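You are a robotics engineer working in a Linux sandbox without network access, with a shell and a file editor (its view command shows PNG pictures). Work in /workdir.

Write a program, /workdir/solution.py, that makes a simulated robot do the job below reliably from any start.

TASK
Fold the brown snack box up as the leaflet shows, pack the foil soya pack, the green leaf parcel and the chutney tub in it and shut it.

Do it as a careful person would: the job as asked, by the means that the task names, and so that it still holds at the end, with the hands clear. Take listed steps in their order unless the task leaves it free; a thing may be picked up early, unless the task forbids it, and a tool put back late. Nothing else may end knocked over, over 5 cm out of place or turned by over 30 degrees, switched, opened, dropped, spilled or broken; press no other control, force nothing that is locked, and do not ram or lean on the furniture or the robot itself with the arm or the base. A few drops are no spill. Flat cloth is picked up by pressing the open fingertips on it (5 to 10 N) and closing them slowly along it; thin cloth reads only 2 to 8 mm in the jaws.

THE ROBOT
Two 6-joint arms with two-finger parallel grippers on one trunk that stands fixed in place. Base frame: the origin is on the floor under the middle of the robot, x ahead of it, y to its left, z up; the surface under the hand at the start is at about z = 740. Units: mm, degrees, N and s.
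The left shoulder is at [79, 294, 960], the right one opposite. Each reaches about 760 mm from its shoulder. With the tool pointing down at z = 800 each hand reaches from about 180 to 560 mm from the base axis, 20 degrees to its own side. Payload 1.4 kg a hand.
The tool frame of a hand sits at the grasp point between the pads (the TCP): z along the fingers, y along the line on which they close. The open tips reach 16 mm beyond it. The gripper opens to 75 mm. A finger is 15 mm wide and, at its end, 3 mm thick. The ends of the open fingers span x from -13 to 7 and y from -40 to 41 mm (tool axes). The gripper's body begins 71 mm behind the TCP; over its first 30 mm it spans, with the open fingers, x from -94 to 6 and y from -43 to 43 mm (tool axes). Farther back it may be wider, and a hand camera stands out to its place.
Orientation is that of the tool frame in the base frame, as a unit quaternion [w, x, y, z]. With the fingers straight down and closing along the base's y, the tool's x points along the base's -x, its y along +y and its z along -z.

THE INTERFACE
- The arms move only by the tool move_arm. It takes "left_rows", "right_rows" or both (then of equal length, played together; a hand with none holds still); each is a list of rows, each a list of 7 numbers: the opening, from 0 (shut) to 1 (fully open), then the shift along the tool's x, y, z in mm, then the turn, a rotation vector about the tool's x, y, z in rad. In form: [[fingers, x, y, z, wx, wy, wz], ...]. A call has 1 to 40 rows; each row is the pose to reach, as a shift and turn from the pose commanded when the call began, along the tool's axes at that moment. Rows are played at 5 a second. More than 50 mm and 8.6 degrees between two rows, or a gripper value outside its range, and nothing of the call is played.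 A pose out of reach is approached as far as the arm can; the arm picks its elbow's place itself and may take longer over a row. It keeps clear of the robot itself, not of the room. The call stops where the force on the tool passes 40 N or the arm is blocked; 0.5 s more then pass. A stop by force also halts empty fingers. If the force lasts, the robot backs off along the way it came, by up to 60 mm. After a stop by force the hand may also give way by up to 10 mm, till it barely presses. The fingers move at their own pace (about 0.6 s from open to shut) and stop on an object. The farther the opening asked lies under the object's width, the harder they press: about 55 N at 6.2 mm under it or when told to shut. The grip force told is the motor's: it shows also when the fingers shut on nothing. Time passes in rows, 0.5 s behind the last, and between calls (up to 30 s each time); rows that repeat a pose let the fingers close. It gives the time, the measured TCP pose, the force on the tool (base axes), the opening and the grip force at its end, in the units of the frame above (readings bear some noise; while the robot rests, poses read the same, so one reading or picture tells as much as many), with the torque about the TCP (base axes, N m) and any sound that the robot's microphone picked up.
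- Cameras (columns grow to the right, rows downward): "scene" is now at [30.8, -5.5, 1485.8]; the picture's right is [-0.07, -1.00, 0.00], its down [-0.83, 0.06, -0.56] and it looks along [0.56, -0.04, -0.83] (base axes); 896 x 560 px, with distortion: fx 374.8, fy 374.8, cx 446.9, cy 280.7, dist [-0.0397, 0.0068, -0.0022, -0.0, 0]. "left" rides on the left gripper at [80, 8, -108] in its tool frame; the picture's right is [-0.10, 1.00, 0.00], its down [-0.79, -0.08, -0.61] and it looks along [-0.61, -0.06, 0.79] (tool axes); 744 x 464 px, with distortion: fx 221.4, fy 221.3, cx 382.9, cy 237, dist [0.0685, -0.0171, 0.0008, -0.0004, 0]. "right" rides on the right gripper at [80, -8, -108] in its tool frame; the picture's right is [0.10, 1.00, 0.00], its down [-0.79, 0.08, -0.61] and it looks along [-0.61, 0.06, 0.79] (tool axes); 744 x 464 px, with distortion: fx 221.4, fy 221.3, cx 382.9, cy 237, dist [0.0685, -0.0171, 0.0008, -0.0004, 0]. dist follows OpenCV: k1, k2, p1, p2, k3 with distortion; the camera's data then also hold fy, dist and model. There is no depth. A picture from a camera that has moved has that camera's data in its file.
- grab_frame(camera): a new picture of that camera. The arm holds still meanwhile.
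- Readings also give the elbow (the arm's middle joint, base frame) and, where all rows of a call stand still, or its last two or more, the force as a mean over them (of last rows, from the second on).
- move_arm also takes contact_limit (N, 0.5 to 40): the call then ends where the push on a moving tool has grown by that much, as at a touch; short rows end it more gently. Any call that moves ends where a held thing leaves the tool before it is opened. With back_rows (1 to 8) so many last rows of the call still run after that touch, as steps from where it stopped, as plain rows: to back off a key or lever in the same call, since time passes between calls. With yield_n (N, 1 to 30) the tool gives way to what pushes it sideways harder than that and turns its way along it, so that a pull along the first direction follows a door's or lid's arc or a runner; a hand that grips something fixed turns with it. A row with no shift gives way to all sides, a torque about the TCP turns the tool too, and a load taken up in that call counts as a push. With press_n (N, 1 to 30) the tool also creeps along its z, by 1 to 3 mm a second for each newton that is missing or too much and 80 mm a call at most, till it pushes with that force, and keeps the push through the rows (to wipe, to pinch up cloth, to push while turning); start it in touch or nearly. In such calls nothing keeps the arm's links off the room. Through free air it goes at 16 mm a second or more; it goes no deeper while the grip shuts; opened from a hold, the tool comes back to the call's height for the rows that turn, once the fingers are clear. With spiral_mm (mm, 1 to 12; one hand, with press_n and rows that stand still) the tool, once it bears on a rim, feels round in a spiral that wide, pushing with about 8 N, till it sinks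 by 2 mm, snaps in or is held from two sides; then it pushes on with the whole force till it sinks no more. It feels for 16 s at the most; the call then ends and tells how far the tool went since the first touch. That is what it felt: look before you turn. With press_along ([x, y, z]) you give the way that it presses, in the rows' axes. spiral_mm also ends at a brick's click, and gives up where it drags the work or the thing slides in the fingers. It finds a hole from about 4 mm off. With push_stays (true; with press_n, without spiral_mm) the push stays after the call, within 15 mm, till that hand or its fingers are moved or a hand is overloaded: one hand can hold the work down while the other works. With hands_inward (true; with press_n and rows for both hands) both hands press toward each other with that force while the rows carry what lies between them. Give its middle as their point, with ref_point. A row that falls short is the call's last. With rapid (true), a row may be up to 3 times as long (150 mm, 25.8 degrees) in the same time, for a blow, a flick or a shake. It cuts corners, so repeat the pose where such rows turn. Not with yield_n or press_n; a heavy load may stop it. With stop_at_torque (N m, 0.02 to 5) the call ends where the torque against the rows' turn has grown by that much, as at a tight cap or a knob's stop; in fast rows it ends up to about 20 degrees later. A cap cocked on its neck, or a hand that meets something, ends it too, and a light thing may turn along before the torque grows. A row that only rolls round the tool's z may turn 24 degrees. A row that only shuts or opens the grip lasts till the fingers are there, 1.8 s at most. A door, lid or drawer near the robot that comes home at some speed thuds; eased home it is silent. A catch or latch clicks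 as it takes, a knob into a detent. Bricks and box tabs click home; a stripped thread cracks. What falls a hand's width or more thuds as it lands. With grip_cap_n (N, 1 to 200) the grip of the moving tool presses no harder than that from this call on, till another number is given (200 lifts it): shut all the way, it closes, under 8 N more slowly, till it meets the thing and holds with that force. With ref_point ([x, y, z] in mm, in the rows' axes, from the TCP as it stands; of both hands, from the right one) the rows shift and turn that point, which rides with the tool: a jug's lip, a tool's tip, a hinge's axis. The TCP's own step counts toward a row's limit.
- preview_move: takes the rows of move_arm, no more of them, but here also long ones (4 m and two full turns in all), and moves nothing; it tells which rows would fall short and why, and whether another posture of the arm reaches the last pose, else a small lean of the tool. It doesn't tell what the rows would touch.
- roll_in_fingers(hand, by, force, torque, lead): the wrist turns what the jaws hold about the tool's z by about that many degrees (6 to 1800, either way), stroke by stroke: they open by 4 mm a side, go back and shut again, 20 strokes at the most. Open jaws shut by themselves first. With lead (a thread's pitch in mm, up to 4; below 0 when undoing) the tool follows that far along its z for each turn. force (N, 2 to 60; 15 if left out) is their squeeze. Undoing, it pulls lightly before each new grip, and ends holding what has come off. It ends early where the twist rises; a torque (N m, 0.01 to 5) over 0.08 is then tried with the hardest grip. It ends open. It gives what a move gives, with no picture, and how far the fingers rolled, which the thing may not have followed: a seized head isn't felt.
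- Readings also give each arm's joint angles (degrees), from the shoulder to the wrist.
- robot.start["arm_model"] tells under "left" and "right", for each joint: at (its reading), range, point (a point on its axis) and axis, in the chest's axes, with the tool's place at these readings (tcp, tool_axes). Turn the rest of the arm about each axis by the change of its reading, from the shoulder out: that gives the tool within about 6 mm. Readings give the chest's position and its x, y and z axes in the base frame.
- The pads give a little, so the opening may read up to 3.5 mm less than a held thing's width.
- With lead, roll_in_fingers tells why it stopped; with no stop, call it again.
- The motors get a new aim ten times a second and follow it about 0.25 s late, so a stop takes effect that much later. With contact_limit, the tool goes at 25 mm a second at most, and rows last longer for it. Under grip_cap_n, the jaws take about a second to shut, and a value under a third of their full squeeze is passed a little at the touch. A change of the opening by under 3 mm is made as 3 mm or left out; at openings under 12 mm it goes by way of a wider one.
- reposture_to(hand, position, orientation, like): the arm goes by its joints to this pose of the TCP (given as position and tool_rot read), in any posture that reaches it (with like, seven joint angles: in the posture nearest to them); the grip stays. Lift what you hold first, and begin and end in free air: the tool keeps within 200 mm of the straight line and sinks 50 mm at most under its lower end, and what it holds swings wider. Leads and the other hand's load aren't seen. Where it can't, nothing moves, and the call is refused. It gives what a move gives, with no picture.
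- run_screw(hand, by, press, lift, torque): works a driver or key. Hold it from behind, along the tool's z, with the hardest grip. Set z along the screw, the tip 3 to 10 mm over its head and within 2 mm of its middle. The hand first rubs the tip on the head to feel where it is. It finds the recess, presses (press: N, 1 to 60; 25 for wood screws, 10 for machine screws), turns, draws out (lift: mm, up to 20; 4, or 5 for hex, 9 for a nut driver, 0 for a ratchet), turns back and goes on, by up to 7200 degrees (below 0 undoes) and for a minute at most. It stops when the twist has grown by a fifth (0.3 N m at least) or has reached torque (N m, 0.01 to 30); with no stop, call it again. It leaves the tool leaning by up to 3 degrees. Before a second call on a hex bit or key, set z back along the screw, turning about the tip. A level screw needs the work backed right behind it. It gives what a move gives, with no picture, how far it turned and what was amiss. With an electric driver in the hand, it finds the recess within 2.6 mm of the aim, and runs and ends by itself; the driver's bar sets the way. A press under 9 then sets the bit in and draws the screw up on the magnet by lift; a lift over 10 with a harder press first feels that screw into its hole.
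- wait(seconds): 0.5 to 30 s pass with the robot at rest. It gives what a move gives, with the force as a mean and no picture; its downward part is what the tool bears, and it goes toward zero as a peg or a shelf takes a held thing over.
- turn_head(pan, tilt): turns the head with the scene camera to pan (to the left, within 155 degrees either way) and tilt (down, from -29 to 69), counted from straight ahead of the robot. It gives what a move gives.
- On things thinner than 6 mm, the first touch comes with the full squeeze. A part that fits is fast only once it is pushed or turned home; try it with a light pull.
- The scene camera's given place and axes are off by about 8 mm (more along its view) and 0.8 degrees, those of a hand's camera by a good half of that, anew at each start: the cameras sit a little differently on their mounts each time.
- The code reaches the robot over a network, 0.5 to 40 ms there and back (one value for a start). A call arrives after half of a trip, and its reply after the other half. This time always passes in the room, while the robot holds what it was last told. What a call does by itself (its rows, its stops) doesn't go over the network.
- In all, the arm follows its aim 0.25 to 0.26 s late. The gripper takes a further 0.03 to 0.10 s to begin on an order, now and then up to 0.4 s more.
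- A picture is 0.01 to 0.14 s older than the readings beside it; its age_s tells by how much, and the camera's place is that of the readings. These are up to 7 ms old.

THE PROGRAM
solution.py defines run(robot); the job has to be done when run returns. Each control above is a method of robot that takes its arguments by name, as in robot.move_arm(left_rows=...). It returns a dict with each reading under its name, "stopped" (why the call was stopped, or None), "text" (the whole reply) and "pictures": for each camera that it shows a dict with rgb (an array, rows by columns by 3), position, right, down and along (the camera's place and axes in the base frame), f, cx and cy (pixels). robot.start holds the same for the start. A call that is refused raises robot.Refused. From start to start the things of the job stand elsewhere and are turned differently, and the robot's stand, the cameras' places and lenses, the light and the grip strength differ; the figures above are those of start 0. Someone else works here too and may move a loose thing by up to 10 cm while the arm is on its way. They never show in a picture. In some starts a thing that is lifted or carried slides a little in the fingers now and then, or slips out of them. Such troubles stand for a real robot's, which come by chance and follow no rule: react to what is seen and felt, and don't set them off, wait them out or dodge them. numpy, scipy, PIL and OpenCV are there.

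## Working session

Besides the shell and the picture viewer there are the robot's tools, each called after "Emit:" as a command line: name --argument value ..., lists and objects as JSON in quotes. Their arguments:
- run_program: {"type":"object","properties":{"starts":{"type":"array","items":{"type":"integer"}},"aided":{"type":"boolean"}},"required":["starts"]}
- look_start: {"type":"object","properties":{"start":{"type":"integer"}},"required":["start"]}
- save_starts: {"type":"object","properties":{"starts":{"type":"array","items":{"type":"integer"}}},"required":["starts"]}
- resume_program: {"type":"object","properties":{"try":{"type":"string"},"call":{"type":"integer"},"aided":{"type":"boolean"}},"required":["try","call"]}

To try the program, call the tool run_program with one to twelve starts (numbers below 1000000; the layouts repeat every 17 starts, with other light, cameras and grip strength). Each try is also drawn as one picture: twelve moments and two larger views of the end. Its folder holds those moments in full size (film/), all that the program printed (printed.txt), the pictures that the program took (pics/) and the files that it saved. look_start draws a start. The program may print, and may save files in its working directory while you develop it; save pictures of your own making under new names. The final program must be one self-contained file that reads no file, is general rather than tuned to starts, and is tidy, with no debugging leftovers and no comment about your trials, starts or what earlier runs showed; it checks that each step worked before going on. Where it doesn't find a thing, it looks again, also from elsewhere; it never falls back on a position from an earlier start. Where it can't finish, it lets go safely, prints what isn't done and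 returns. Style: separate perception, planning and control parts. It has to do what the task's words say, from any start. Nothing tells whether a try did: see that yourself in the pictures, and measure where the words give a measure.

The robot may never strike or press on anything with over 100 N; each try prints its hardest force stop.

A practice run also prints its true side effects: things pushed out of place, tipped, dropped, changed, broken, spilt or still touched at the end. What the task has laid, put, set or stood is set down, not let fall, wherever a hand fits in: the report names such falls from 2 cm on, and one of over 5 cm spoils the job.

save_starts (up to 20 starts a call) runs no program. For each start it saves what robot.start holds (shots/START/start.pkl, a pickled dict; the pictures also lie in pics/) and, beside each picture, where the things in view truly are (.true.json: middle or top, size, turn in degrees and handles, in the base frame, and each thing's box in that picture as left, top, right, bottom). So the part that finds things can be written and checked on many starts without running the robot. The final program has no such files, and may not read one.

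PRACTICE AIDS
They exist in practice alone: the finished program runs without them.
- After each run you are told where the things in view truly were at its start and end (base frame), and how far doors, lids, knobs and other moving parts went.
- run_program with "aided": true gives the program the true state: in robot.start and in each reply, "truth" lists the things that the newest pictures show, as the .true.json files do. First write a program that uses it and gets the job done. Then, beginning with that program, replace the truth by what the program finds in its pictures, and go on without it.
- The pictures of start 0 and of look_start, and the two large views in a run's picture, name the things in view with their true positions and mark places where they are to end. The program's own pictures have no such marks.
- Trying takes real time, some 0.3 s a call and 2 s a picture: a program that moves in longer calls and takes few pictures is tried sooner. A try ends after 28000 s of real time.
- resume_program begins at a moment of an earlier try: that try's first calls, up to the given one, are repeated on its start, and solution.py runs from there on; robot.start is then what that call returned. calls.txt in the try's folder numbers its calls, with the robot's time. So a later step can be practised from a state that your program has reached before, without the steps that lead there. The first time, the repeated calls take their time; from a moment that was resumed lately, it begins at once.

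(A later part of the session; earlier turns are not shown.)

```bash
cd /workdir; cat src/d_control.py src/e_job.py; cat dev/dbg.py dev/x5.py dev/build.py dev/L dev/S.py
```

```text
# ======================================================================================
# Control
# ======================================================================================

class Stopped(Failed):
    """A move ended before its last row."""


def read_pose(reply, hand):
    w, x, y, z = reply[hand + "_tool_rot"]
    return Pose(reply[hand + "_position"], Rotation.from_quat([x, y, z, w]).as_matrix())


class Arm:
    """Turns aims into commands for one soft arm, allowing for its calibration, friction and load."""

    GIVE = np.array([0.06, 0.06, 0.06, 0.1, 0.1, 0.1])  # bending that the motors do not read

    def __init__(self, hand, reply):
        self.hand = hand
        self.calibration = ArmCalibration(hand)
        self.command = read_pose(reply, hand)
        self.friction = np.array([0.2, 0.6, 0.5, 0.35, 0.35, 0.3])  # degrees by which each joint trails
        self.drift, self.trim = np.zeros(6), np.zeros(3)
        self.read(reply)
        self.aim = Aim(self.command(TIP), self.command.R, self.width)

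    def read(self, reply):
        self.q = arm_joints(self.hand, read_pose(reply, self.hand))[0]
        self.width = float(reply[self.hand + "_gripper_width"])
        self.force = np.array(reply[self.hand + "_ft_force"], float)

    @property
    def strain(self):
        """How far each joint is held back from its command by something other than friction."""
        strain = arm_joints(self.hand, self.command)[0] - self.q
        return strain - np.clip(strain, -self.friction, self.friction)

    @property
    def pose(self):
        return self.calibration.true_pose(self.q - self.GIVE * self.strain)

    def push(self, point=TIP):
        """The force that the tool exerts at a point of its own, from the strain of the joints."""
        weights = 1 / (self.friction * JOINT_STIFFNESS)
        levers = arm_jacobian(self.hand, self.q, arm_chain(self.hand, self.q)[0](point))[:3].T
        torques = np.radians(self.strain) * JOINT_STIFFNESS
        return np.linalg.lstsq(levers * weights[:, None], torques * weights, rcond=None)[0]

    def commands(self, path):
        """The poses to command so that the tool follows a path of aims."""
        poses, before = [], self.calibration.joints_for(self.aim.tool)
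        for aim in path:
            q = self.calibration.joints_for(aim.tool)
            self.drift = np.clip(self.drift + (q - before) / 0.3, -1, 1)
            levers = arm_jacobian(self.hand, q, arm_chain(self.hand, q)[0](aim.point))
            strain = np.degrees(levers.T @ np.r_[aim.force, aim.moment] / JOINT_STIFFNESS)
            poses.append(arm_chain(self.hand, q + strain * (1 + self.GIVE) + self.drift * self.friction)[0].shifted(self.trim))
            before, self.aim = q, aim
        return poses

    def rows(self, commands):
        steps = [(opening, self.command.step_to(pose)) for pose, opening in commands]
        self.command = commands[-1][0]
        return [[float(np.clip(opening / JAW_SPAN, 0, 1)), *step[:3].tolist(), *np.radians(step[3:]).tolist()]
                for opening, step in steps]

    def miss(self):
        """The shift that would bring the aimed point of the tool to its place."""
        return self.aim.place - self.pose(self.aim.point)

    def learn_friction(self):
        """After a move through free air, the joints trail by their friction alone."""
        trail = arm_joints(self.hand, self.command)[0] - self.q
        self.friction = np.clip(self.friction + 0.15 * self.drift * (trail - self.drift * self.friction), 0.1, 1.5)


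class Arms:
    """Moves both arms through aims."""

    def __init__(self, robot):
        self.robot = robot
        self.arm = {hand: Arm(hand, robot.start) for hand in HANDS}
        self.heard = []

    def __getitem__(self, hand):
        return self.arm[hand]

    def note(self, reply):
        for arm in self.arm.values():
            arm.read(reply)
        self.heard += [str(value) for key, value in reply.items() if "sound" in key or "heard" in key]
        return reply

    def jump(self, hand, aim):
        """Go by the joints through free air; this also sets the command anew."""
        arm = self[hand]
        arm.trim = np.zeros(3)
        pose = arm_chain(hand, arm.calibration.joints_for(aim.tool))[0]
        x, y, z, w = Rotation.from_matrix(pose.R).as_quat().tolist()
        self.note(self.robot.reposture_to(hand=hand, position=pose.p.tolist(), orientation=[w, x, y, z]))
        arm.command, arm.aim = pose, aim.but(opening=arm.aim.opening)

    def play(self, paths, **options):
        """Play paths of aims, one row for each aim or more where a row would be too long."""
        poses = {hand: [self[hand].command] + self[hand].commands(path) for hand, path in paths.items()}
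        commands = {hand: [] for hand in paths}
        for k in range(len(next(iter(paths.values())))):
            steps = {hand: poses[hand][k].step_to(poses[hand][k + 1]) for hand in paths}
            parts = 1 + int(max(max(np.linalg.norm(s[:3]) / 47, np.linalg.norm(s[3:]) / 8.2) for s in steps.values()))
            for hand, step in steps.items():
                commands[hand] += [(poses[hand][k].nudged(step * (part + 1) / parts), paths[hand][k].opening)
                                   for part in range(parts)]
        for first in range(0, len(next(iter(commands.values()))), 40):
            rows = {hand + "_rows": self[hand].rows(commands[hand][first:first + 40]) for hand in paths}
            reply = self.note(self.robot.move_arm(**rows, **options))
            trouble = reply["stopped"] or next((key for key in reply if "out of reach" in key), None)
            if trouble:
                for hand in paths:
                    arm = self[hand]
                    arm.command, arm.drift, arm.trim = read_pose(reply, hand), np.zeros(6), np.zeros(3)
                    arm.aim = Aim(arm.pose(TIP), arm.pose.R, arm.aim.opening)
                raise Stopped(trouble)

    def move(self, routes, step=25.0, turn=6.0, hold=0, **options):
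        """Lead each hand through its list of aims; the hands reach their n-th aims together."""
        paths = {hand: [self[hand].aim] for hand in routes}
        for leg in zip(*routes.values()):
            pairs = [(paths[hand][-1], aim) for hand, aim in zip(routes, leg)]
            count = 1
            for start, end in pairs:
                change = start.tool.step_to(end.tool)
                load = np.linalg.norm((end.force - start.force) / [2.5, 2.5, 6])
                count = max(count, np.linalg.norm(change[:3]) / step + load, np.linalg.norm(change[3:]) / turn + load)
            count = int(np.ceil(count))
            for path, (start, end) in zip(paths.values(), pairs):
                path += [start.toward(end, (k + 1) / count) for k in range(count)]
        self.play({hand: path[1:] + path[-1:] * hold for hand, path in paths.items()}, **options)

    def go(self, hand, *aims, **options):
        self.move({hand: aims}, **options)

    def settle(self, hand, along=np.eye(3), tolerance=1.5):
        """Work off what is left between the aim and the true place, in directions that are free."""
        arm, along = self[hand], np.atleast_2d(along)
        for _ in range(5):
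            miss = along @ arm.miss()
            if np.max(np.abs(miss)) < tolerance:
                break
            arm.trim = np.clip(arm.trim + 0.7 * miss @ along, -12, 12)
            self.go(hand, arm.aim)

    def picture(self, camera):
        return Picture(self.robot.grab_frame(camera=camera)["pictures"][camera])


# ======================================================================================
# The job
# ======================================================================================

class Job:
    def __init__(self, robot):
        self.arms = Arms(robot)
        self.scene = None
        self.box = None
        self.blocks = []

    def room(self, hand=None):
        other = hand and HANDS[hand == "left"]
        return Room(self.box, self.blocks, other and arm_balls(other, self.arms[other].aim))

    def allowed(self, hand, aim):
        return self.room(hand).clearance(hand, aim) > 15

    def reach(self, hand, aim):
        arm = self.arms[hand]
        arm.trim = np.zeros(3)
        self.arms.play({hand: plan_transit(hand, arm.aim, aim, self.room(hand))})

    def park(self, *hands):
        for hand in hands:
            if np.linalg.norm(self.arms[hand].aim.place - parking(hand).place) > 1:
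                self.reach(hand, parking(hand))
                self.arms.jump(hand, parking(hand))

    def find_blank(self):
        picture = self.arms.picture("scene")
        camera = self.scene or picture.given
        self.box = Box(match_blank(picture, camera))
        found = locate_camera(picture, self.box.pose.inverse() @ camera, (8, 8, 8, 0.8, 0.8, 1.5), (10, 6, 4, 2, 2))
        self.scene = self.box.pose @ found[0]

    def calibrate(self, hand, count):
        arm = self.arms[hand]
        shots = []
        for aim in plan_views(hand, self.box.pose, count, self.allowed):
            self.reach(hand, aim)
            arm.learn_friction()
            shots.append((arm.q, self.arms.picture(hand)))
        self.reach(hand, parking(hand))
        calibration = arm.calibration
        calibration.mount = locate_mount([picture for _, picture in shots],
                                         arm_chain(hand, shots[0][0])[0].inverse() @ shots[0][1].given)
        calibration.views = []
        for q, picture in shots:
            found = locate_camera(picture, self.box.pose.inverse() @ calibration.camera(q))
            if found:
                calibration.add_view(q, self.box.pose @ found[0], found[1])

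    def slide_box(self, goal):
        for _ in range(3):
            pose = self.box.pose
            if np.linalg.norm(pose.p - goal.p) < 12 and abs(wrap(pose.yaw - goal.yaw)) < 4:
                return
            options = []
            for hand in HANDS:
                for u, v in ((0, -40), (-40, -40), (0, 40), (-40, 40)):
                    for yaw in range(-135, 136, 45):
                        aim = Aim((u, v, CARD), attitude(yaw), JAW_SPAN)
                        steps = [(aim.within(at).backed(up), None, ()) for at in (pose, goal) for up in (0, 70)]
                        options.append((abs(u) / 20 + (v > 0), hand, steps, (hand, aim)))
            hand, aim = self.room().best(options, 25)
            self.reach(hand, aim.within(pose).backed(70))
            pressed = aim.but(force=(0, 0, -7))
            pull = 2 * unit(goal(aim.place) - pose(aim.place))
            self.arms.go(hand, aim.within(pose), pressed.within(pose), step=12)
            self.arms.go(hand, pressed.within(goal).but(force=pull - 7 * Z), aim.within(goal),
                         aim.within(goal).backed(70), step=12, turn=2)
            self.look()

    def pry(self, name, hands=HANDS):
        """Lift a panel by its edge: one fingertip holds its parent down, the other pad carries the edge."""
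        panel, box = PANELS[name], self.box
        rest, length = box.angles[name], panel.length
        inset = min(68 - length * cos(rest), 30)

        def straddle(grip, press, opening=JAW_SPAN):
            return grip.aim(box, (opening / 2 + 1.5 - inset, CARD / 2), 87.5, opening, (0, 0, -press), grip.tip())

        def leaned(grip, lean, opening):
            return grip.aim(box, (-inset, CARD), 90 + lean, opening, (0, 0, -29), grip.tip(opening / 2 + 1.5))

        options = [(grip.cost * 2 + (45 - lean) / 3, grip.hand,
                    [(straddle(grip, 0), None, [name]), (straddle(grip, 0).backed(60), None, [name]),
                     (leaned(grip, lean, JAW_SPAN).backed(40), None, [name]), (leaned(grip, lean, 55), None, [name])],
                    (grip, lean))
                   for grip in grips(name, hands, (0, -12, 12, -24, 24), (0, -35, 35)) for lean in (45, 38, 30, 24)]
        grip, lean = self.room().best(options)
        say('pry', vars(grip), lean)
        hand, arm, crease = grip.hand, self.arms[grip.hand], box.crease(name)
        self.park(HANDS[hand == "left"])
        self.reach(hand, straddle(grip, 0).backed(length * sin(rest) + 22))
        self.arms.settle(hand, crease.R[:, 0])
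        self.arms.go(hand, straddle(grip, 0), straddle(grip, 28), step=10)
        width = inset - 1.5 + length * cos(rest)
        self.arms.go(hand, straddle(grip, 28, width).but(opening=0), hold=3, grip_cap_n=16 if rest < 8 else 12)
        route = []
        for step in np.linspace(0, lean, 5)[1:]:
            rise = min(0.9, sin(rest) + inset / length * sin(step))
            route.append(leaned(grip, step, inset * cos(step) + length * np.sqrt(1 - rise**2) - 3).but(opening=0))
        self.arms.go(hand, *route, turn=4, step=8)
        tr('pried', arm.width, crease.R.T @ arm.miss())
        here = arm.aim.but(place=arm.pose(TIP), point=TIP, opening=JAW_SPAN)
        self.arms.go(hand, here.backed(4).shifted(12 * Z), here.backed(40).shifted(20 * Z), step=10)
        self.look()

    def pinch_plan(self, name, hands, peaks, radius, tilts, alongs, slack, room):
        box, rest = self.box, self.box.angles[name]
        touching = [name, PANELS[name].parent] + [n for n in PANELS if PANELS[n].parent == name]
        options = []
        for grip in grips(name, hands, tilts, alongs):
            for peak in peaks:
                for lead in slack:
                    start, leave = rest + lead, 0.56 * peak
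                    steps = [(grip.pinch(box, angle, radius), {name: angle}, touching)
                             for angle in np.linspace(peak, start, 5)]
                    steps += [(grip.pinch(box, angle, radius, 50).backed(55), {name: at}, touching)
                              for angle, at in ((start, rest), (leave, leave))]
                    options.append((grip.cost + (peaks[0] - peak) * 1.5 + lead / 5, grip.hand, steps, (grip, start, peak)))
        return room.best(options)

    def pinch_fold(self, plan, radius, press, moment, seconds):
        grip, start, peak = plan
        say('pinch', vars(grip), start, peak)
        hand, box, name = grip.hand, self.box, grip.name
        opening = min(JAW_SPAN, 30 + 2 * PANELS[name].length * sin(start - box.angles[name]))
        self.reach(hand, grip.pinch(box, start, radius, opening).backed(55))
        self.arms.go(hand, grip.pinch(box, start, radius, opening), step=12)
        self.arms.settle(hand, tolerance=2.5)
        self.arms.go(hand, grip.pinch(box, start, radius), hold=5, grip_cap_n=40)
        tr('gripped', self.arms[hand].width)
        self.arms.go(hand, *[grip.pinch(box, angle, radius, 0, press, moment * (angle - start) / (peak - start))
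                             for angle in np.linspace(start, peak, 9)[1:]])
        tr('peak', self.arms[hand].miss(), self.arms[hand].force)
        if seconds:
            self.arms.robot.wait(seconds=seconds)
        leave = 0.56 * peak
        self.arms.go(hand, *[grip.pinch(box, leave + share * (peak - leave), radius, 0, press * share, moment * share)
                             for share in (0.75, 0.5, 0.25, 0)])
        free = grip.pinch(box, leave, radius, 30)
        self.arms.go(hand, free, free, free.backed(55), step=14)
        self.look()

    def raise_side(self, name):
        for _ in range(6):
            plan = self.box.angles[name] > 22 and self.pinch_plan(
                name, HANDS, (155, 150, 145, 140, 130), 24, range(-45, 46, 15), (0, -35, 35), (10, 25, 35), self.room())
            if plan:
                self.park(HANDS[plan[0].hand == "left"])
                return self.pinch_fold(plan, 24, 9, 0.3, 6)
            self.pry(name)

    def hold(self, hand, spots, press, keep_clear):
        options = []
        toward = arm_root(hand) - self.box.pose.p
        for rank, (u, v) in enumerate(spots):
            for lean in (0, 20, 40):
                for swing in (0, -35, 35, -70, 70):
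                    heading = atan2(toward[1], toward[0]) + swing
                    aim = Aim(self.box.pose((u, v, CARD)), attitude(heading + 180, lean, heading), 40,
                              point=(6 * (lean > 0), 0, TIP_LENGTH))
                    options.append((3 * rank + lean / 10 + abs(swing) / 35, hand,
                                    [(aim, None, ()), (aim.shifted(70 * Z), None, ())], aim))
        aim = Room(self.box, self.blocks, keep_clear).best(options, 20)
        self.reach(hand, aim.shifted(70 * Z))
        self.arms.go(hand, aim, aim.but(force=-press * Z), step=12)

    def let_go(self, hand):
        aim = self.arms[hand].aim.relaxed()
        self.arms.go(hand, aim, aim.shifted(70 * Z), step=14)

    def fold_ear(self, name):
        hand, holder = HANDS if "front" in name else HANDS[::-1]
        down = -np.sign(self.box.crease(name).R[2, 1])
        tilts = [down * tilt for tilt in (90, 80, 100, 70)]
        plan = self.pinch_plan(name, [hand], (155, 145, 135), 42, tilts, (-4 * down,), (0, 12), self.room())
        swept = np.vstack([arm_balls(hand, plan[0].pinch(self.box, angle, 42).backed(up))
                           for angle in np.linspace(*plan[1:], 6) for up in (0, 55)])
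        self.park(hand)
        self.hold(holder, [(0, -120), (0, -200)] if "front" in name else [(0, 120), (0, 175)], 15, swept)
        self.pinch_fold(plan, 42, 0, 0.15, 0)
        self.let_go(holder)


import pickle,base64,zlib,traceback,time
np.set_printoptions(precision=1,suppress=True,linewidth=200)
SH={'right side':'RS','left side':'LS','right front ear':'RFE','left front ear':'LFE','right back ear':'RBE','left back ear':'LBE','front wall':'FW','wall top':'WT','inner wall':'IW','back wall':'BW','lid':'LID','right lid wing':'RW','left lid wing':'LW','lid flap':'FL'}
class Spy:
    def __init__(s,r,n=0):
        s.r=r;s.start=r.start;s.Refused=r.Refused;s.n=n;s.T={};s.fresh={};s.log=[];s.job=None;s.see(r.start);s.f=open('log.txt','w')
    def see(s,r):
        for t in r.get('truth',[]):
            k=t['name'].replace('brown snack box ','');k=SH.get(k,k);s.T[k]=t;s.fresh[k]=s.n
    def __getattr__(s,k):
        def f(**kw):
            r=getattr(s.r,k)(**kw);s.n+=1;s.see(r)
            for a,v in r.items():
                if not a.startswith(('left_','right_','chest','head','left joints','right joints')) and a not in('text','t','truth','pictures') and v: say('!',a,v)
            s.log.append((s.n,k,{a:v for a,v in r.items() if a not in('pictures','text')}))
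            return r
        return f
def say(*a,quiet=False):
    t=' '.join(f'{x:.1f}' if isinstance(x,float) else str(x) for x in (SPY.n,)+a)
    print(t,file=SPY.f,flush=True)
def ang(k): return SPY.T[k]['now'] if k in SPY.T else float('nan')
def angs(*ks): return ' '.join(f"{k}={ang(k):.0f}{'' if SPY.fresh.get(k)==SPY.n else '?'}" for k in (ks or SH.values()) if ks or abs(ang(k))>.9)
def tbox():
    b=SPY.T['brown snack box'];return on_table(*b['centre'][:2],b['yaw']+180)
def tr(*a):
    b=SPY.T.get('brown snack box');say(*a,b and (b['centre'],wrap(b['yaw']+180),b['tilt']),angs())
def enc(o):
    if isinstance(o,Spy): return ('@spy',)
    if isinstance(o,np.ndarray): return o
    if type(o).__name__ in globals() and hasattr(o,'__dict__'): return ('@obj',type(o).__name__,enc(vars(o)))
    if isinstance(o,dict): return {k:enc(v) for k,v in o.items()}
    if type(o) in(list,tuple): return type(o)(enc(v) for v in o)
    return o
def dec(o):
    if type(o) is tuple and o and isinstance(o[0],str):
        if o[0]=='@spy': return SPY
        if o[0]=='@obj': x=object.__new__(globals()[o[1]]);x.__dict__.update(dec(o[2]));return x
    if isinstance(o,dict): return {k:dec(v) for k,v in o.items()}
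    if type(o) in(list,tuple): return type(o)(dec(v) for v in o)
    return o
def mark(name):
    pickle.dump((SPY.n,enc(SPY.job),SPY.T),open(f'state_{name}.pkl','wb'));say('mark',name)
KEY={k.replace('lid ',''):v for k,v in SH.items()}
def tB(job): return Box(job.G@tbox(),{k:ang(v) for k,v in KEY.items() if v in SPY.T})
def record(job,cams=('scene','left','right')):
    V=[]
    for c in cams:
        p=SPY.grab_frame(camera=c)['pictures'][c]
        V.append((c,p,enc(job.scene if c=='scene' else job.arms[c].calibration.camera(job.arms[c].q))))
    pickle.dump(dict(views=V,true=enc(tB(job)),fresh={k:SPY.n-v for k,v in SPY.fresh.items()},prior=enc(job.box),aims={h:enc(job.arms[h].aim) for h in HANDS}),open(f'look_{SPY.n:04d}.pkl','wb'))
def true_look(job,*a,**k):
    record(job,['scene']+[h for h in HANDS if abs(job.arms[h].aim.place[1])!=430]);job.box=tB(job);tr('look')
def run(robot):
    global SPY
    if STATE:
        n,j,T=pickle.loads(zlib.decompress(base64.b64decode(STATE)));SPY=Spy(robot,n);SPY.T={**T,**SPY.T};job=dec(j)
    else: SPY=Spy(robot);job=Job(SPY)
    SPY.job=job
    try: experiment(job)
    except Exception as e: say(repr(e),[f'{f.name}:{f.line[:60]}' for f in traceback.extract_tb(e.__traceback__)[1:6]])
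    pickle.dump(SPY.log,open('log.pkl','wb'));tr('end')
Job.look=true_look
def experiment(job):
    A=job.arms
    for h in HANDS: A.jump(h,parking(h))
    A.note(A.robot.turn_head(pan=0,tilt=60))
    job.find_blank(); tr();say(SPY.T.get('leaflet'))
    job.G=job.box.pose@tbox().inverse()
    job.blocks=[(Pose((760,-200,870)),(100,250,130))]
    for h in HANDS:
        job.calibrate(h,10); c=A[h].calibration; say(h,len(c.views),A[h].friction)
    mark('cal')
    job.slide_box(on_table(405,-40,-15));mark('slid')
    job.raise_side('right side');mark('rs')
    job.raise_side('left side');mark('ls')
    for n in('left front ear','right front ear','left back ear','right back ear'): job.fold_ear(n)
    mark('ears')
import sys,glob,base64,zlib,pickle,os
# build.py experiment.py [try mark]
os.chdir('/workdir')
s=''.join(open(f).read() for f in sorted(glob.glob('src/?_*.py')))
if len(sys.argv)>1:
    st=None
    if len(sys.argv)>2:
        d=glob.glob(f'runs/{sys.argv[2]}*')[0];b=open(f'{d}/state_{sys.argv[3]}.pkl','rb').read();st=base64.b64encode(zlib.compress(b));print(d,'call',pickle.loads(b)[0])
    s+=open('dev/dbg.py').read()+f'\nSTATE={st!r}\n'+open('dev/'+sys.argv[1]).read()
compile(s,'solution.py','exec');open('solution.py','w').write(s)
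#!/bin/bash
d=$(ls -d /workdir/runs/* | sort | tail -1); echo $d; cat $d/log.txt
import glob,pickle,json,sys,time
exec(compile(''.join(open(f).read() for f in sorted(glob.glob('/workdir/src/?_*.py'))),'/workdir/solution.py','exec'))
from PIL import Image
np.set_printoptions(precision=1,suppress=True,linewidth=200)
def loadpic(path):
    c=json.load(open(path+'.json'));c['rgb']=np.array(Image.open(path+'.png').convert('RGB'));return Picture(c)
```

View /workdir/start0/pics/000_scene.png

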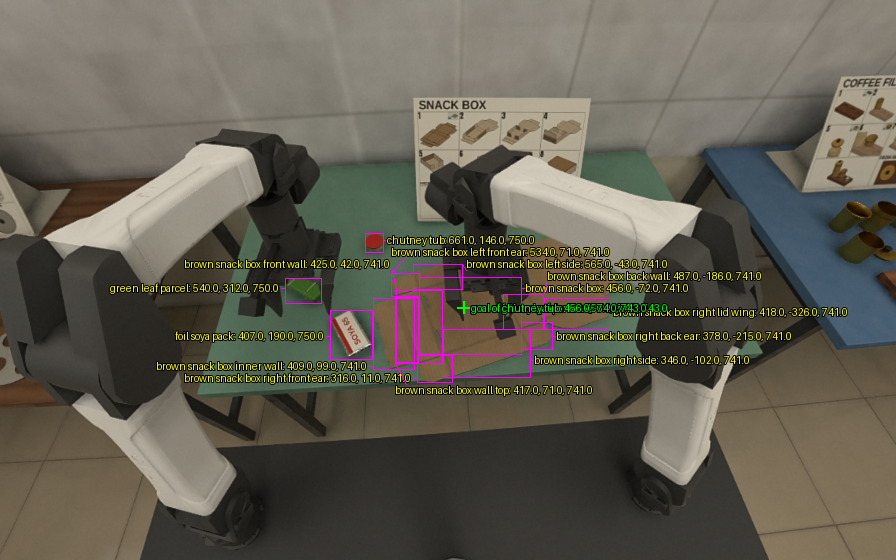

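```bash
cd /workdir; ls runs; ls runs/021*; bash dev/L; ls shots/6 shots/6/pics; cat shots/6/pics/000_scene.true.json | head -c 6000
```

```text
002_start4
003_start1
004_start1
005_start1
006_start1
007_start1
008_start1
009_start4
010_start4
011_start4
012_start1
012_start13
012_start7
013_start14
013_start31
014_start16
015_start16
016_start16
017_start16
018_start16
019_start16
020_start16
021_start6
calls.txt
film
film.png
log.pkl
log.txt
look_0051.pkl
look_0056.pkl
look_0061.pkl
look_0068.pkl
pics
printed.txt
solution.py
state_cal.pkl
state_slid.pkl
/workdir/runs/021_start6
4 ([414.0, -35.0, 741.0], -34.0, 0) 
4 None
25 left 10 [0.2 0.8 0.7 0.5 0.5 0.5]
46 right 10 [0.3 0.6 0.7 0.6 0.5 0.4]
46 mark cal
51 look ([414.0, -44.0, 742.0], -34.0, 0) 
56 look ([415.0, -47.0, 742.0], -34.0, 0) 
61 look ([415.0, -49.0, 742.0], -34.0, 0) 
61 mark slid
61 pry {'hand': 'right', 'name': 'right side', 'yaw': -90, 'tilt': -12, 'along': 0, 'inner': np.int64(-1), 'cost': 2.0} 45
65 pried 48.9 [-15.   -4.1   3.7] ([413.0, -48.0, 741.0], -33.0, 0) RS=48
68 look ([413.0, -48.0, 742.0], -33.0, 0) RS=20
68 pry {'hand': 'right', 'name': 'right side', 'yaw': -90, 'tilt': -12, 'along': 0, 'inner': np.int64(-1), 'cost': 2.0} 45
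72 pried 45.5 [-17.5  -3.1   1.8] ([412.0, -47.0, 741.0], -33.0, 0) RS=72
73 ! stopped stopped in row 3 (right hand): the force on the tool passed its limit at 40 N (the readings are from after the stop); the commanded pose is now the measured one
73 ! stops so far 1, the hardest at 40 N
73 ! stopped in row 3 (right hand) the force on the tool passed its limit at 40 N (the readings are from after the stop); the commanded pose is now the measured one
73 Stopped('stopped in row 3 (right hand): the force on the tool passed its limit at 40 N (the readings are from after the stop); the commanded pose is now the measured one') ["experiment:job.raise_side('right side');mark('rs')", 'raise_side:self.pry(name)', 'pry:self.arms.go(hand, here.backed(4).shifted(12 * Z), here.back', 'go:self.move({hand: aims}, **options)', 'move:self.play({hand: path[1:] + path[-1:] * hold for hand, path ']
73 end ([416.0, -47.0, 745.0], -33.0, 2) RS=35 RFE=1 LFE=2 FW=2 BW=-2
shots/6:
pics
start.pkl

shots/6/pics:
000_left.json
000_left.png
000_left.true.json
000_right.json
000_right.png
000_right.true.json
000_scene.json
000_scene.png
000_scene.true.json
{"time_s": 0.0, "things": [{"name": "brown snack box", "centre": [414.0, -35.0, 741.0], "size": [173.0, 183.0, 3.0], "yaw": 146.0, "tilt": 0, "foot_top_z": [740.0, 743.0], "box": [456, 269, 557, 362]}, {"name": "foil soya pack", "centre": [343.0, 250.0, 750.0], "size": [106.0, 54.0, 21.0], "yaw": 120.0, "tilt": 0, "foot_top_z": [740.0, 761.0], "box": [349, 283, 404, 319]}, {"name": "brown snack box inside", "top": [413.0, -37.0, 743.0], "size": [146.0, 146.0], "yaw": 146.0}, {"name": "green leaf parcel", "centre": [519.0, 263.0, 750.0], "size": [110.0, 40.0, 21.0], "yaw": 127.0, "tilt": 0, "foot_top_z": [740.0, 761.0], "box": [379, 221, 421, 249]},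 {"name": "chutney tub", "centre": [639.0, 199.0, 750.0], "size": [48.0, 48.0, 21.0], "yaw": -158.0, "tilt": 0, "foot_top_z": [740.0, 761.0], "box": [427, 191, 447, 210]}, {"name": "brown snack box right back ear", "centre": [254.0, -69.0, 741.0], "handles": [[245.0, -90.0, 741.0]], "moves": "turns", "axis": [-0.83, 0.56, 0.0], "pivot": [270.0, -44.0, 741.0], "now": 0.0, "shut_open": [90.0, 0.0], "box": [499, 362, 538, 398]}, {"name": "brown snack box right side", "centre": [321.0, 29.0, 741.0], "moves": "turns", "axis": [0.56, 0.83, 0.0], "pivot": [343.0, 14.0, 741.0], "now": 0.0, "shut_open": [90.0, 0.0], "box": [438, 300, 517, 378]}, {"name": "brown snack box back wall", "centre": [347.0, -133.0, 741.0], "moves": "turns", "axis": [-0.83, 0.56, 0.0], "pivot": [362.0, -111.0, 741.0], "now": -0.0, "shut_open": [90.0, 0.0], "box": [518, 316, 595, 383]}, {"name": "brown snack box right lid wing", "centre": [197.0, -171.0, 741.0], "handles": [[176.0, -172.0, 741.0]], "moves": "turns", "axis": [0.56, 0.83, 0.0], "pivot": [216.0, -180.0, 741.0], "now": 0.0, "shut_open": [90.0, 0.0], "box": [539, 383, 595, 436]}, {"name": "brown snack box right front ear", "centre": [387.0, 126.0, 741.0], "handles": [[403.0, 142.0, 741.0]], "moves": "turns", "axis": [0.83, -0.56, 0.0], "pivot": [370.0, 102.0, 741.0], "now": -0.0, "shut_open": [90.0, 0.0], "box": [425, 282, 455, 314]}, {"name": "brown snack box lid", "centre": [284.0, -226.0, 741.0], "moves": "turns", "axis": [-0.83, 0.56, 0.0], "pivot": [332.0, -155.0, 741.0], "now": -0.0, "shut_open": [90.0, 0.0], "box": [540, 328, 666, 443]}, {"name": "brown snack box left back ear", "centre": [441.0, -196.0, 741.0], "handles": [[420.0, -209.0, 741.0]], "moves": "turns", "axis": [-0.83, 0.56, 0.0], "pivot": [458.0, -172.0, 741.0], "now": 0.0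, "shut_open": [90.0, 0.0], "box": [583, 294, 609, 328]}, {"name": "brown snack box front wall", "centre": [481.0, 62.0, 741.0], "moves": "turns", "axis": [0.83, -0.56, 0.0], "pivot": [466.0, 40.0, 741.0], "now": -0.0, "shut_open": [90.0, 0.0], "box": [439, 240, 501, 300]}, {"name": "brown snack box left side", "centre": [507.0, -99.0, 741.0], "moves": "turns", "axis": [-0.56, -0.83, 0.0], "pivot": [485.0, -84.0, 741.0], "now": -0.0, "shut_open": [90.0, 0.0], "box": [584, 290, 590, 299]}, {"name": "brown snack box left lid wing", "centre": [366.0, -287.0, 741.0], "handles": [[373.0, -306.0, 741.0]], "moves": "turns", "axis": [-0.56, -0.83, 0.0], "pivot": [351.0, -272.0, 741.0], "now": 0.0, "shut_open": [90.0, 0.0], "box": [597, 327, 668, 389]}, {"name": "brown snack box wall top", "centre": [498.0, 87.0, 741.0], "moves": "turns", "axis": [0.83, -0.56, 0.0], "pivot": [496.0, 84.0, 741.0], "now": -0.0, "shut_open": [90.0, 0.0], "box": [439, 239, 496, 282]}]}
```

```bash
cd /workdir; ls pics | head -30; ls /tmp/*.png 2>/dev/null | head -50; cat dev/mont.py; cat dev/fake.py
```

```text
a.png
b.png
m0.png
m1.png
import sys
from PIL import Image, ImageDraw
# usage: mont.py out cols scale [crop=l,t,r,b] [flip] files...
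out,cols,sc=sys.argv[1],int(sys.argv[2]),float(sys.argv[3]); fs=sys.argv[4:]
crop=None;flip=False
while fs[0].startswith('crop=') or fs[0]=='flip':
    if fs[0]=='flip': flip=True
    else: crop=tuple(map(int,fs[0][5:].split(',')))
    fs=fs[1:]
ims=[]
for f in fs:
    im=Image.open(f).convert('RGB')
    if crop: im=im.crop(crop)
    if flip: im=im.rotate(180)
    im=im.resize((int(im.width*sc),int(im.height*sc)),Image.LANCZOS)
    ImageDraw.Draw(im).text((3,3),f.split('/')[-1][:-4],fill=(255,255,0))
    ims.append(im)
W=max(i.width for i in ims);H=max(i.height for i in ims)
M=Image.new('RGB',(W*cols,H*((len(ims)+cols-1)//cols)))
for k,i in enumerate(ims): M.paste(i,((k%cols)*W,(k//cols)*H))
M.save(out)
import sys,pickle,json,runpy,io,contextlib
from lib0 import *
from scipy.spatial.distance import cdist
def seg(a,b,r0,r1,n): return [list(np.array(a)*(1-t)+np.array(b)*t)+[r0*(1-t)+r1*t] for t in np.linspace(0,1,n)]
def spheres(h,p,R,g):
    S=[];w=37.5*g
    for s in(-1,1):
        S+=seg([0,s*(w+1.5),12],[-8,s*(w+15),-58],5,16,7)+seg([-20,s*(w+5),-12],[-75,s*(w+12),-60],6,15,5)+[[-42,s*(w+14),-58,16]]
    for x in(-12,-44,-76):
        for y in(-26,0,26): S.append([x,y,-86,19])
    S+=seg([-44,0,-120],[-44,0,-180],34,34,3)+seg([0,0,-125],[70,0,-120],10,10,4)+[[88,0,-118,24]]
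    S=np.array(S,float); S[:,:3]=p+S[:,:3]@R.T
    s=1 if h=='left' else -1
    q,_=ik(h,p,R); az=np.radians(-s*q[0]); er=np.array([np.cos(az),np.sin(az),0])
    dirn=lambda a: er*np.sin(np.radians(a))+Z*np.cos(np.radians(a))
    sh=np.array([60,300*s,960])+20*er; el=sh+264*dirn(q[1]); J=el+252.2*dirn(q[1]+q[2]-13.77); W=J+74*dirn(q[1:4].sum())
    A=seg(J,W+45*dirn(q[1:4].sum()-90),42,36,3)+seg(el+55*dirn(q[1]+q[2]-90),J,45,40,6)+seg(sh,el,45,50,5)
    return np.vstack([S,A])
def clear(L,Rr):
    a,b=spheres('left',*L),spheres('right',*Rr)
    return (cdist(a[:,:3],b[:,:3])-a[:,3:]-b[:,3]).min()
def plate(h,p,R,g):
    a=spheres(h,p,R,g)[:-5]
    d=np.hypot(np.maximum(a[:,0]-150,0),np.maximum(np.abs(a[:,2]-888)-10,0))-a[:,3]
    return d.min()
class Fake:
    class Refused(Exception): pass
    def __init__(s,n):
        s.start=pickle.load(open(f'/workdir/shots/{n}/start.pkl','rb'))
        s.start['truth']=json.load(open(f'/workdir/shots/{n}/pics/000_scene.true.json'))['things']
        s.c={h:(np.array(s.start[h+'_position']),q2R(s.start[h+'_tool_rot']),1) for h in('left','right')}; s.n=0
    def rd(s):
        s.n+=1
        d=dict(s.start)
        for h,(p,R,g) in s.c.items(): d[h+'_position']=list(p); d[h+'_tool_rot']=R2q(R); d[h+'_gripper_width']=75*g
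        return d
    def chk(s,L):
        m=np.array([[ik('left',*c['left'][:2])[1],ik('right',*c['right'][:2])[1],clear(c['left'],c['right']),min(plate(h,*c[h]) for h in c)] for c in L]).min(0)
        if min(m[:2])<3 or min(m[2:])<12:
            import traceback
            ln=[f.line for f in traceback.extract_stack() if f.name=='run'][-1]
            print('call',s.n+1,'ikL,ikR,clear,plate',m,ln[:110],file=sys.stderr)
    def reposture_to(s,hand,position,orientation,**k):
        s.c[hand]=(np.array(position),q2R(orientation),s.c[hand][2]); s.chk([s.c]); return s.rd()
    def move_arm(s,left_rows=None,right_rows=None,**k):
        L=[]
        for i in range(len(left_rows or right_rows)):
            c=dict(s.c)
            for h,rows in(('left',left_rows),('right',right_rows)):
                if rows:
                    p,R,g=s.c[h]; r=np.array(rows[i]); c[h]=(p+R@r[1:4],R@Rot.from_rotvec(r[4:]).as_matrix(),r[0])
            L.append(c)
        s.chk(L); s.c=L[-1]; return s.rd()
    def wait(s,**k): return s.rd()
    def grab_frame(s,**k): return s.rd()
    def turn_head(s,**k): return s.rd()
if __name__=='__main__':
    f=Fake(int(sys.argv[1]))
    with contextlib.redirect_stdout(io.StringIO()):
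        runpy.run_path('/workdir/solution.py')['run'](f)
    print('calls',f.n)
```

View /workdir/runs/021_start6/film.png

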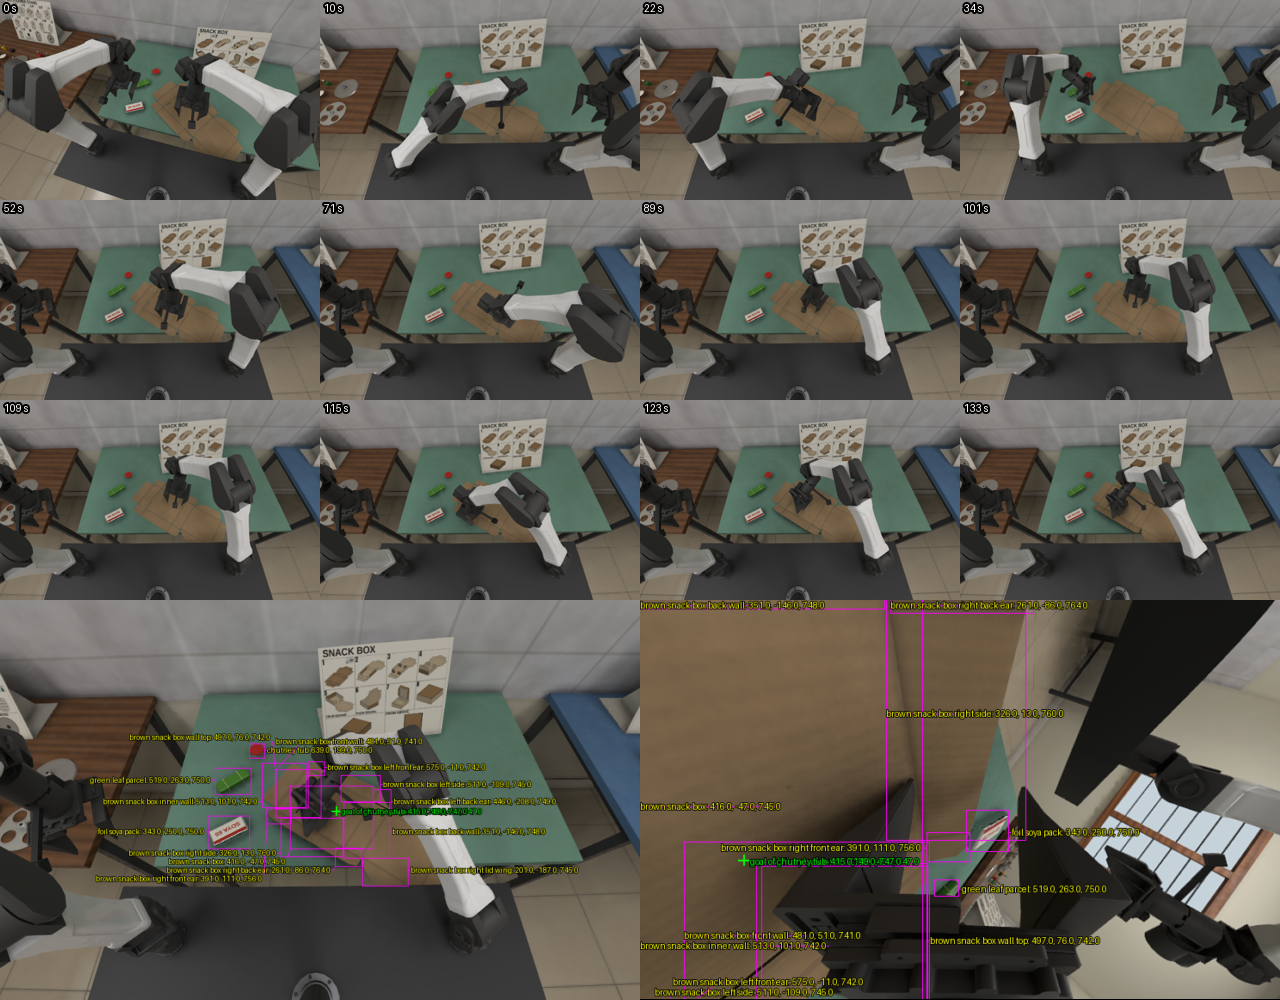

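```bash
cd /workdir; python -c "
from PIL import Image
import glob
for f in glob.glob('pics/*.png'): print(f, Image.open(f).size)
"; ls runs/002_start4/pics runs/003_start1/pics | head -40
```

```text
pics/m0.png (1791, 1119)
pics/a.png (1500, 750)
pics/m1.png (1791, 1119)
pics/b.png (900, 900)
runs/002_start4/pics:
000_left.json
000_left.png
000_right.json
000_right.png
000_scene.json
000_scene.png
004_scene.json
004_scene.png
006_right.json
006_right.png
008_right.json
008_right.png
011_right.json
011_right.png
013_right.json
013_right.png
015_right.json
015_right.png
018_right.json
018_right.png
020_right.json
020_right.png
022_right.json
022_right.png
060_left.json
060_left.png
061_right.json
061_right.png
062_scene.json
062_scene.png

runs/003_start1/pics:
000_left.json
000_left.png
000_right.json
000_right.png
000_scene.json
000_scene.png
```

View /workdir/pics/a.png

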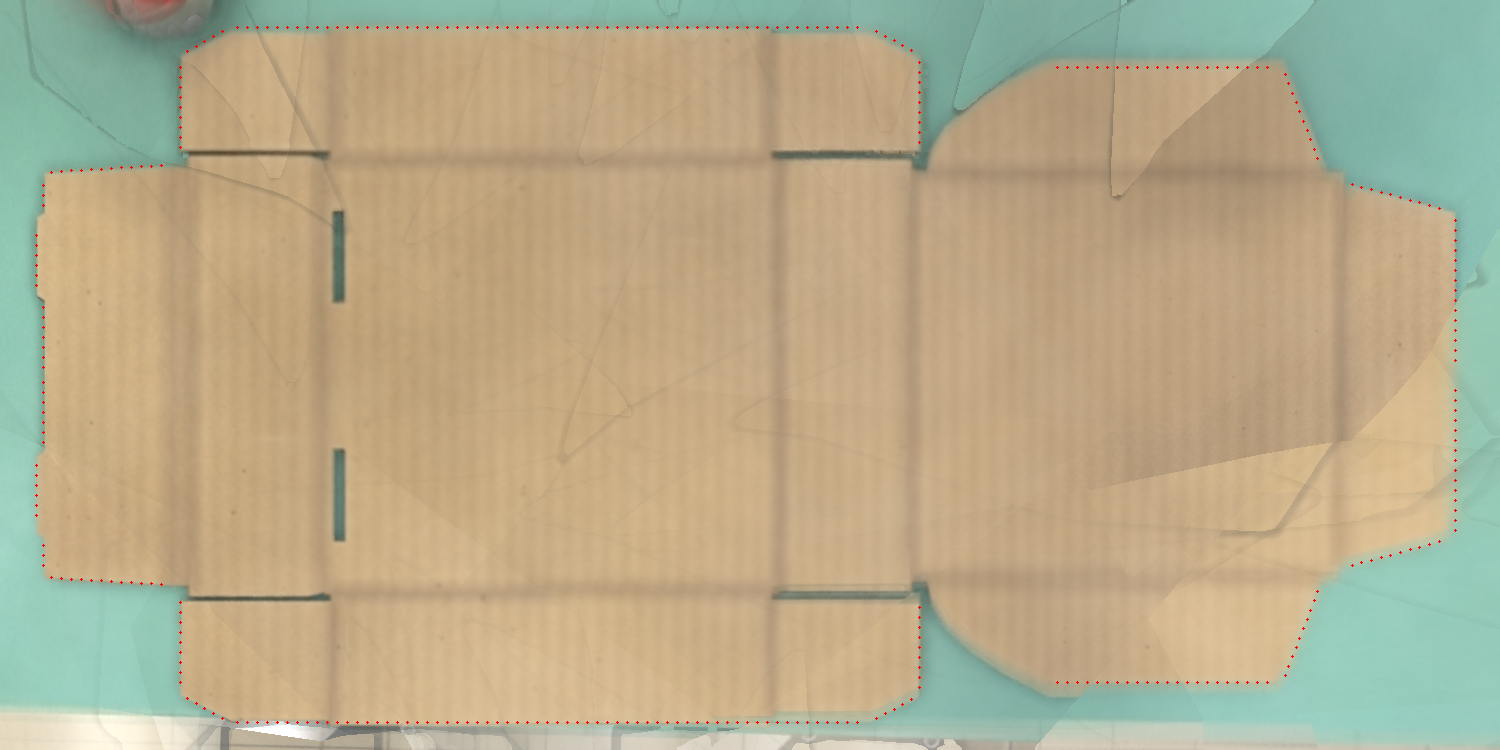

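```bash
cd /workdir; python dev/mont.py pics/m0.png 4 0.5 runs/002_start4/pics/0{06,08,11,13,15,18,20,22}_right.png
```

```text
(no output)
```

View /workdir/pics/m0.png

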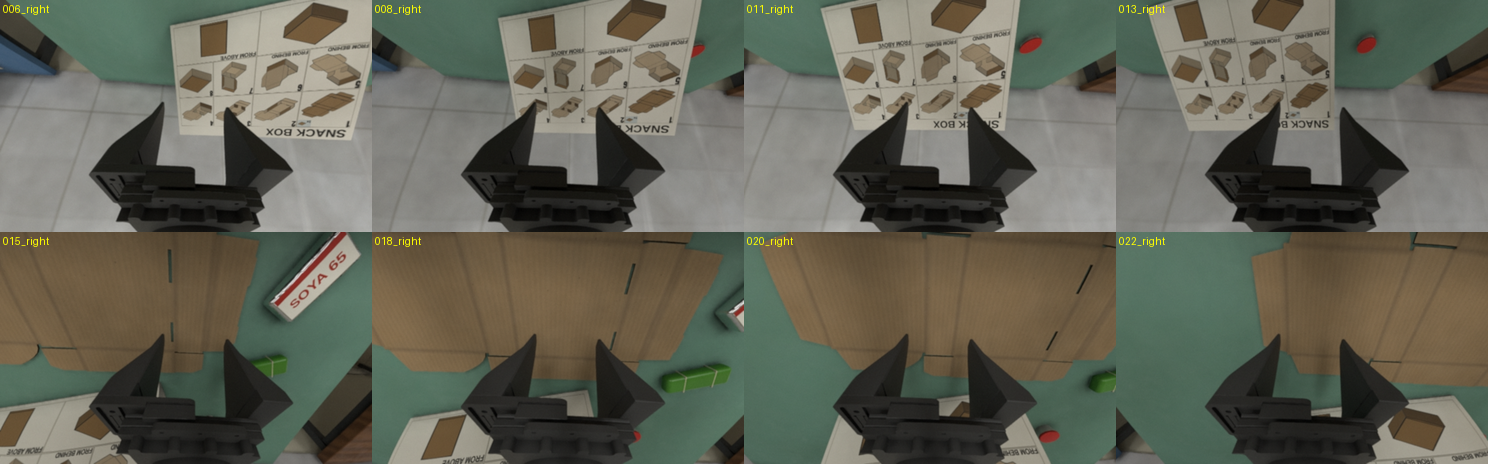

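```bash
cd /workdir; python dev/mont.py pics/m0.png 1 3 crop=140,0,560,280 flip runs/002_start4/pics/011_right.png
```

```text
(no output)
```

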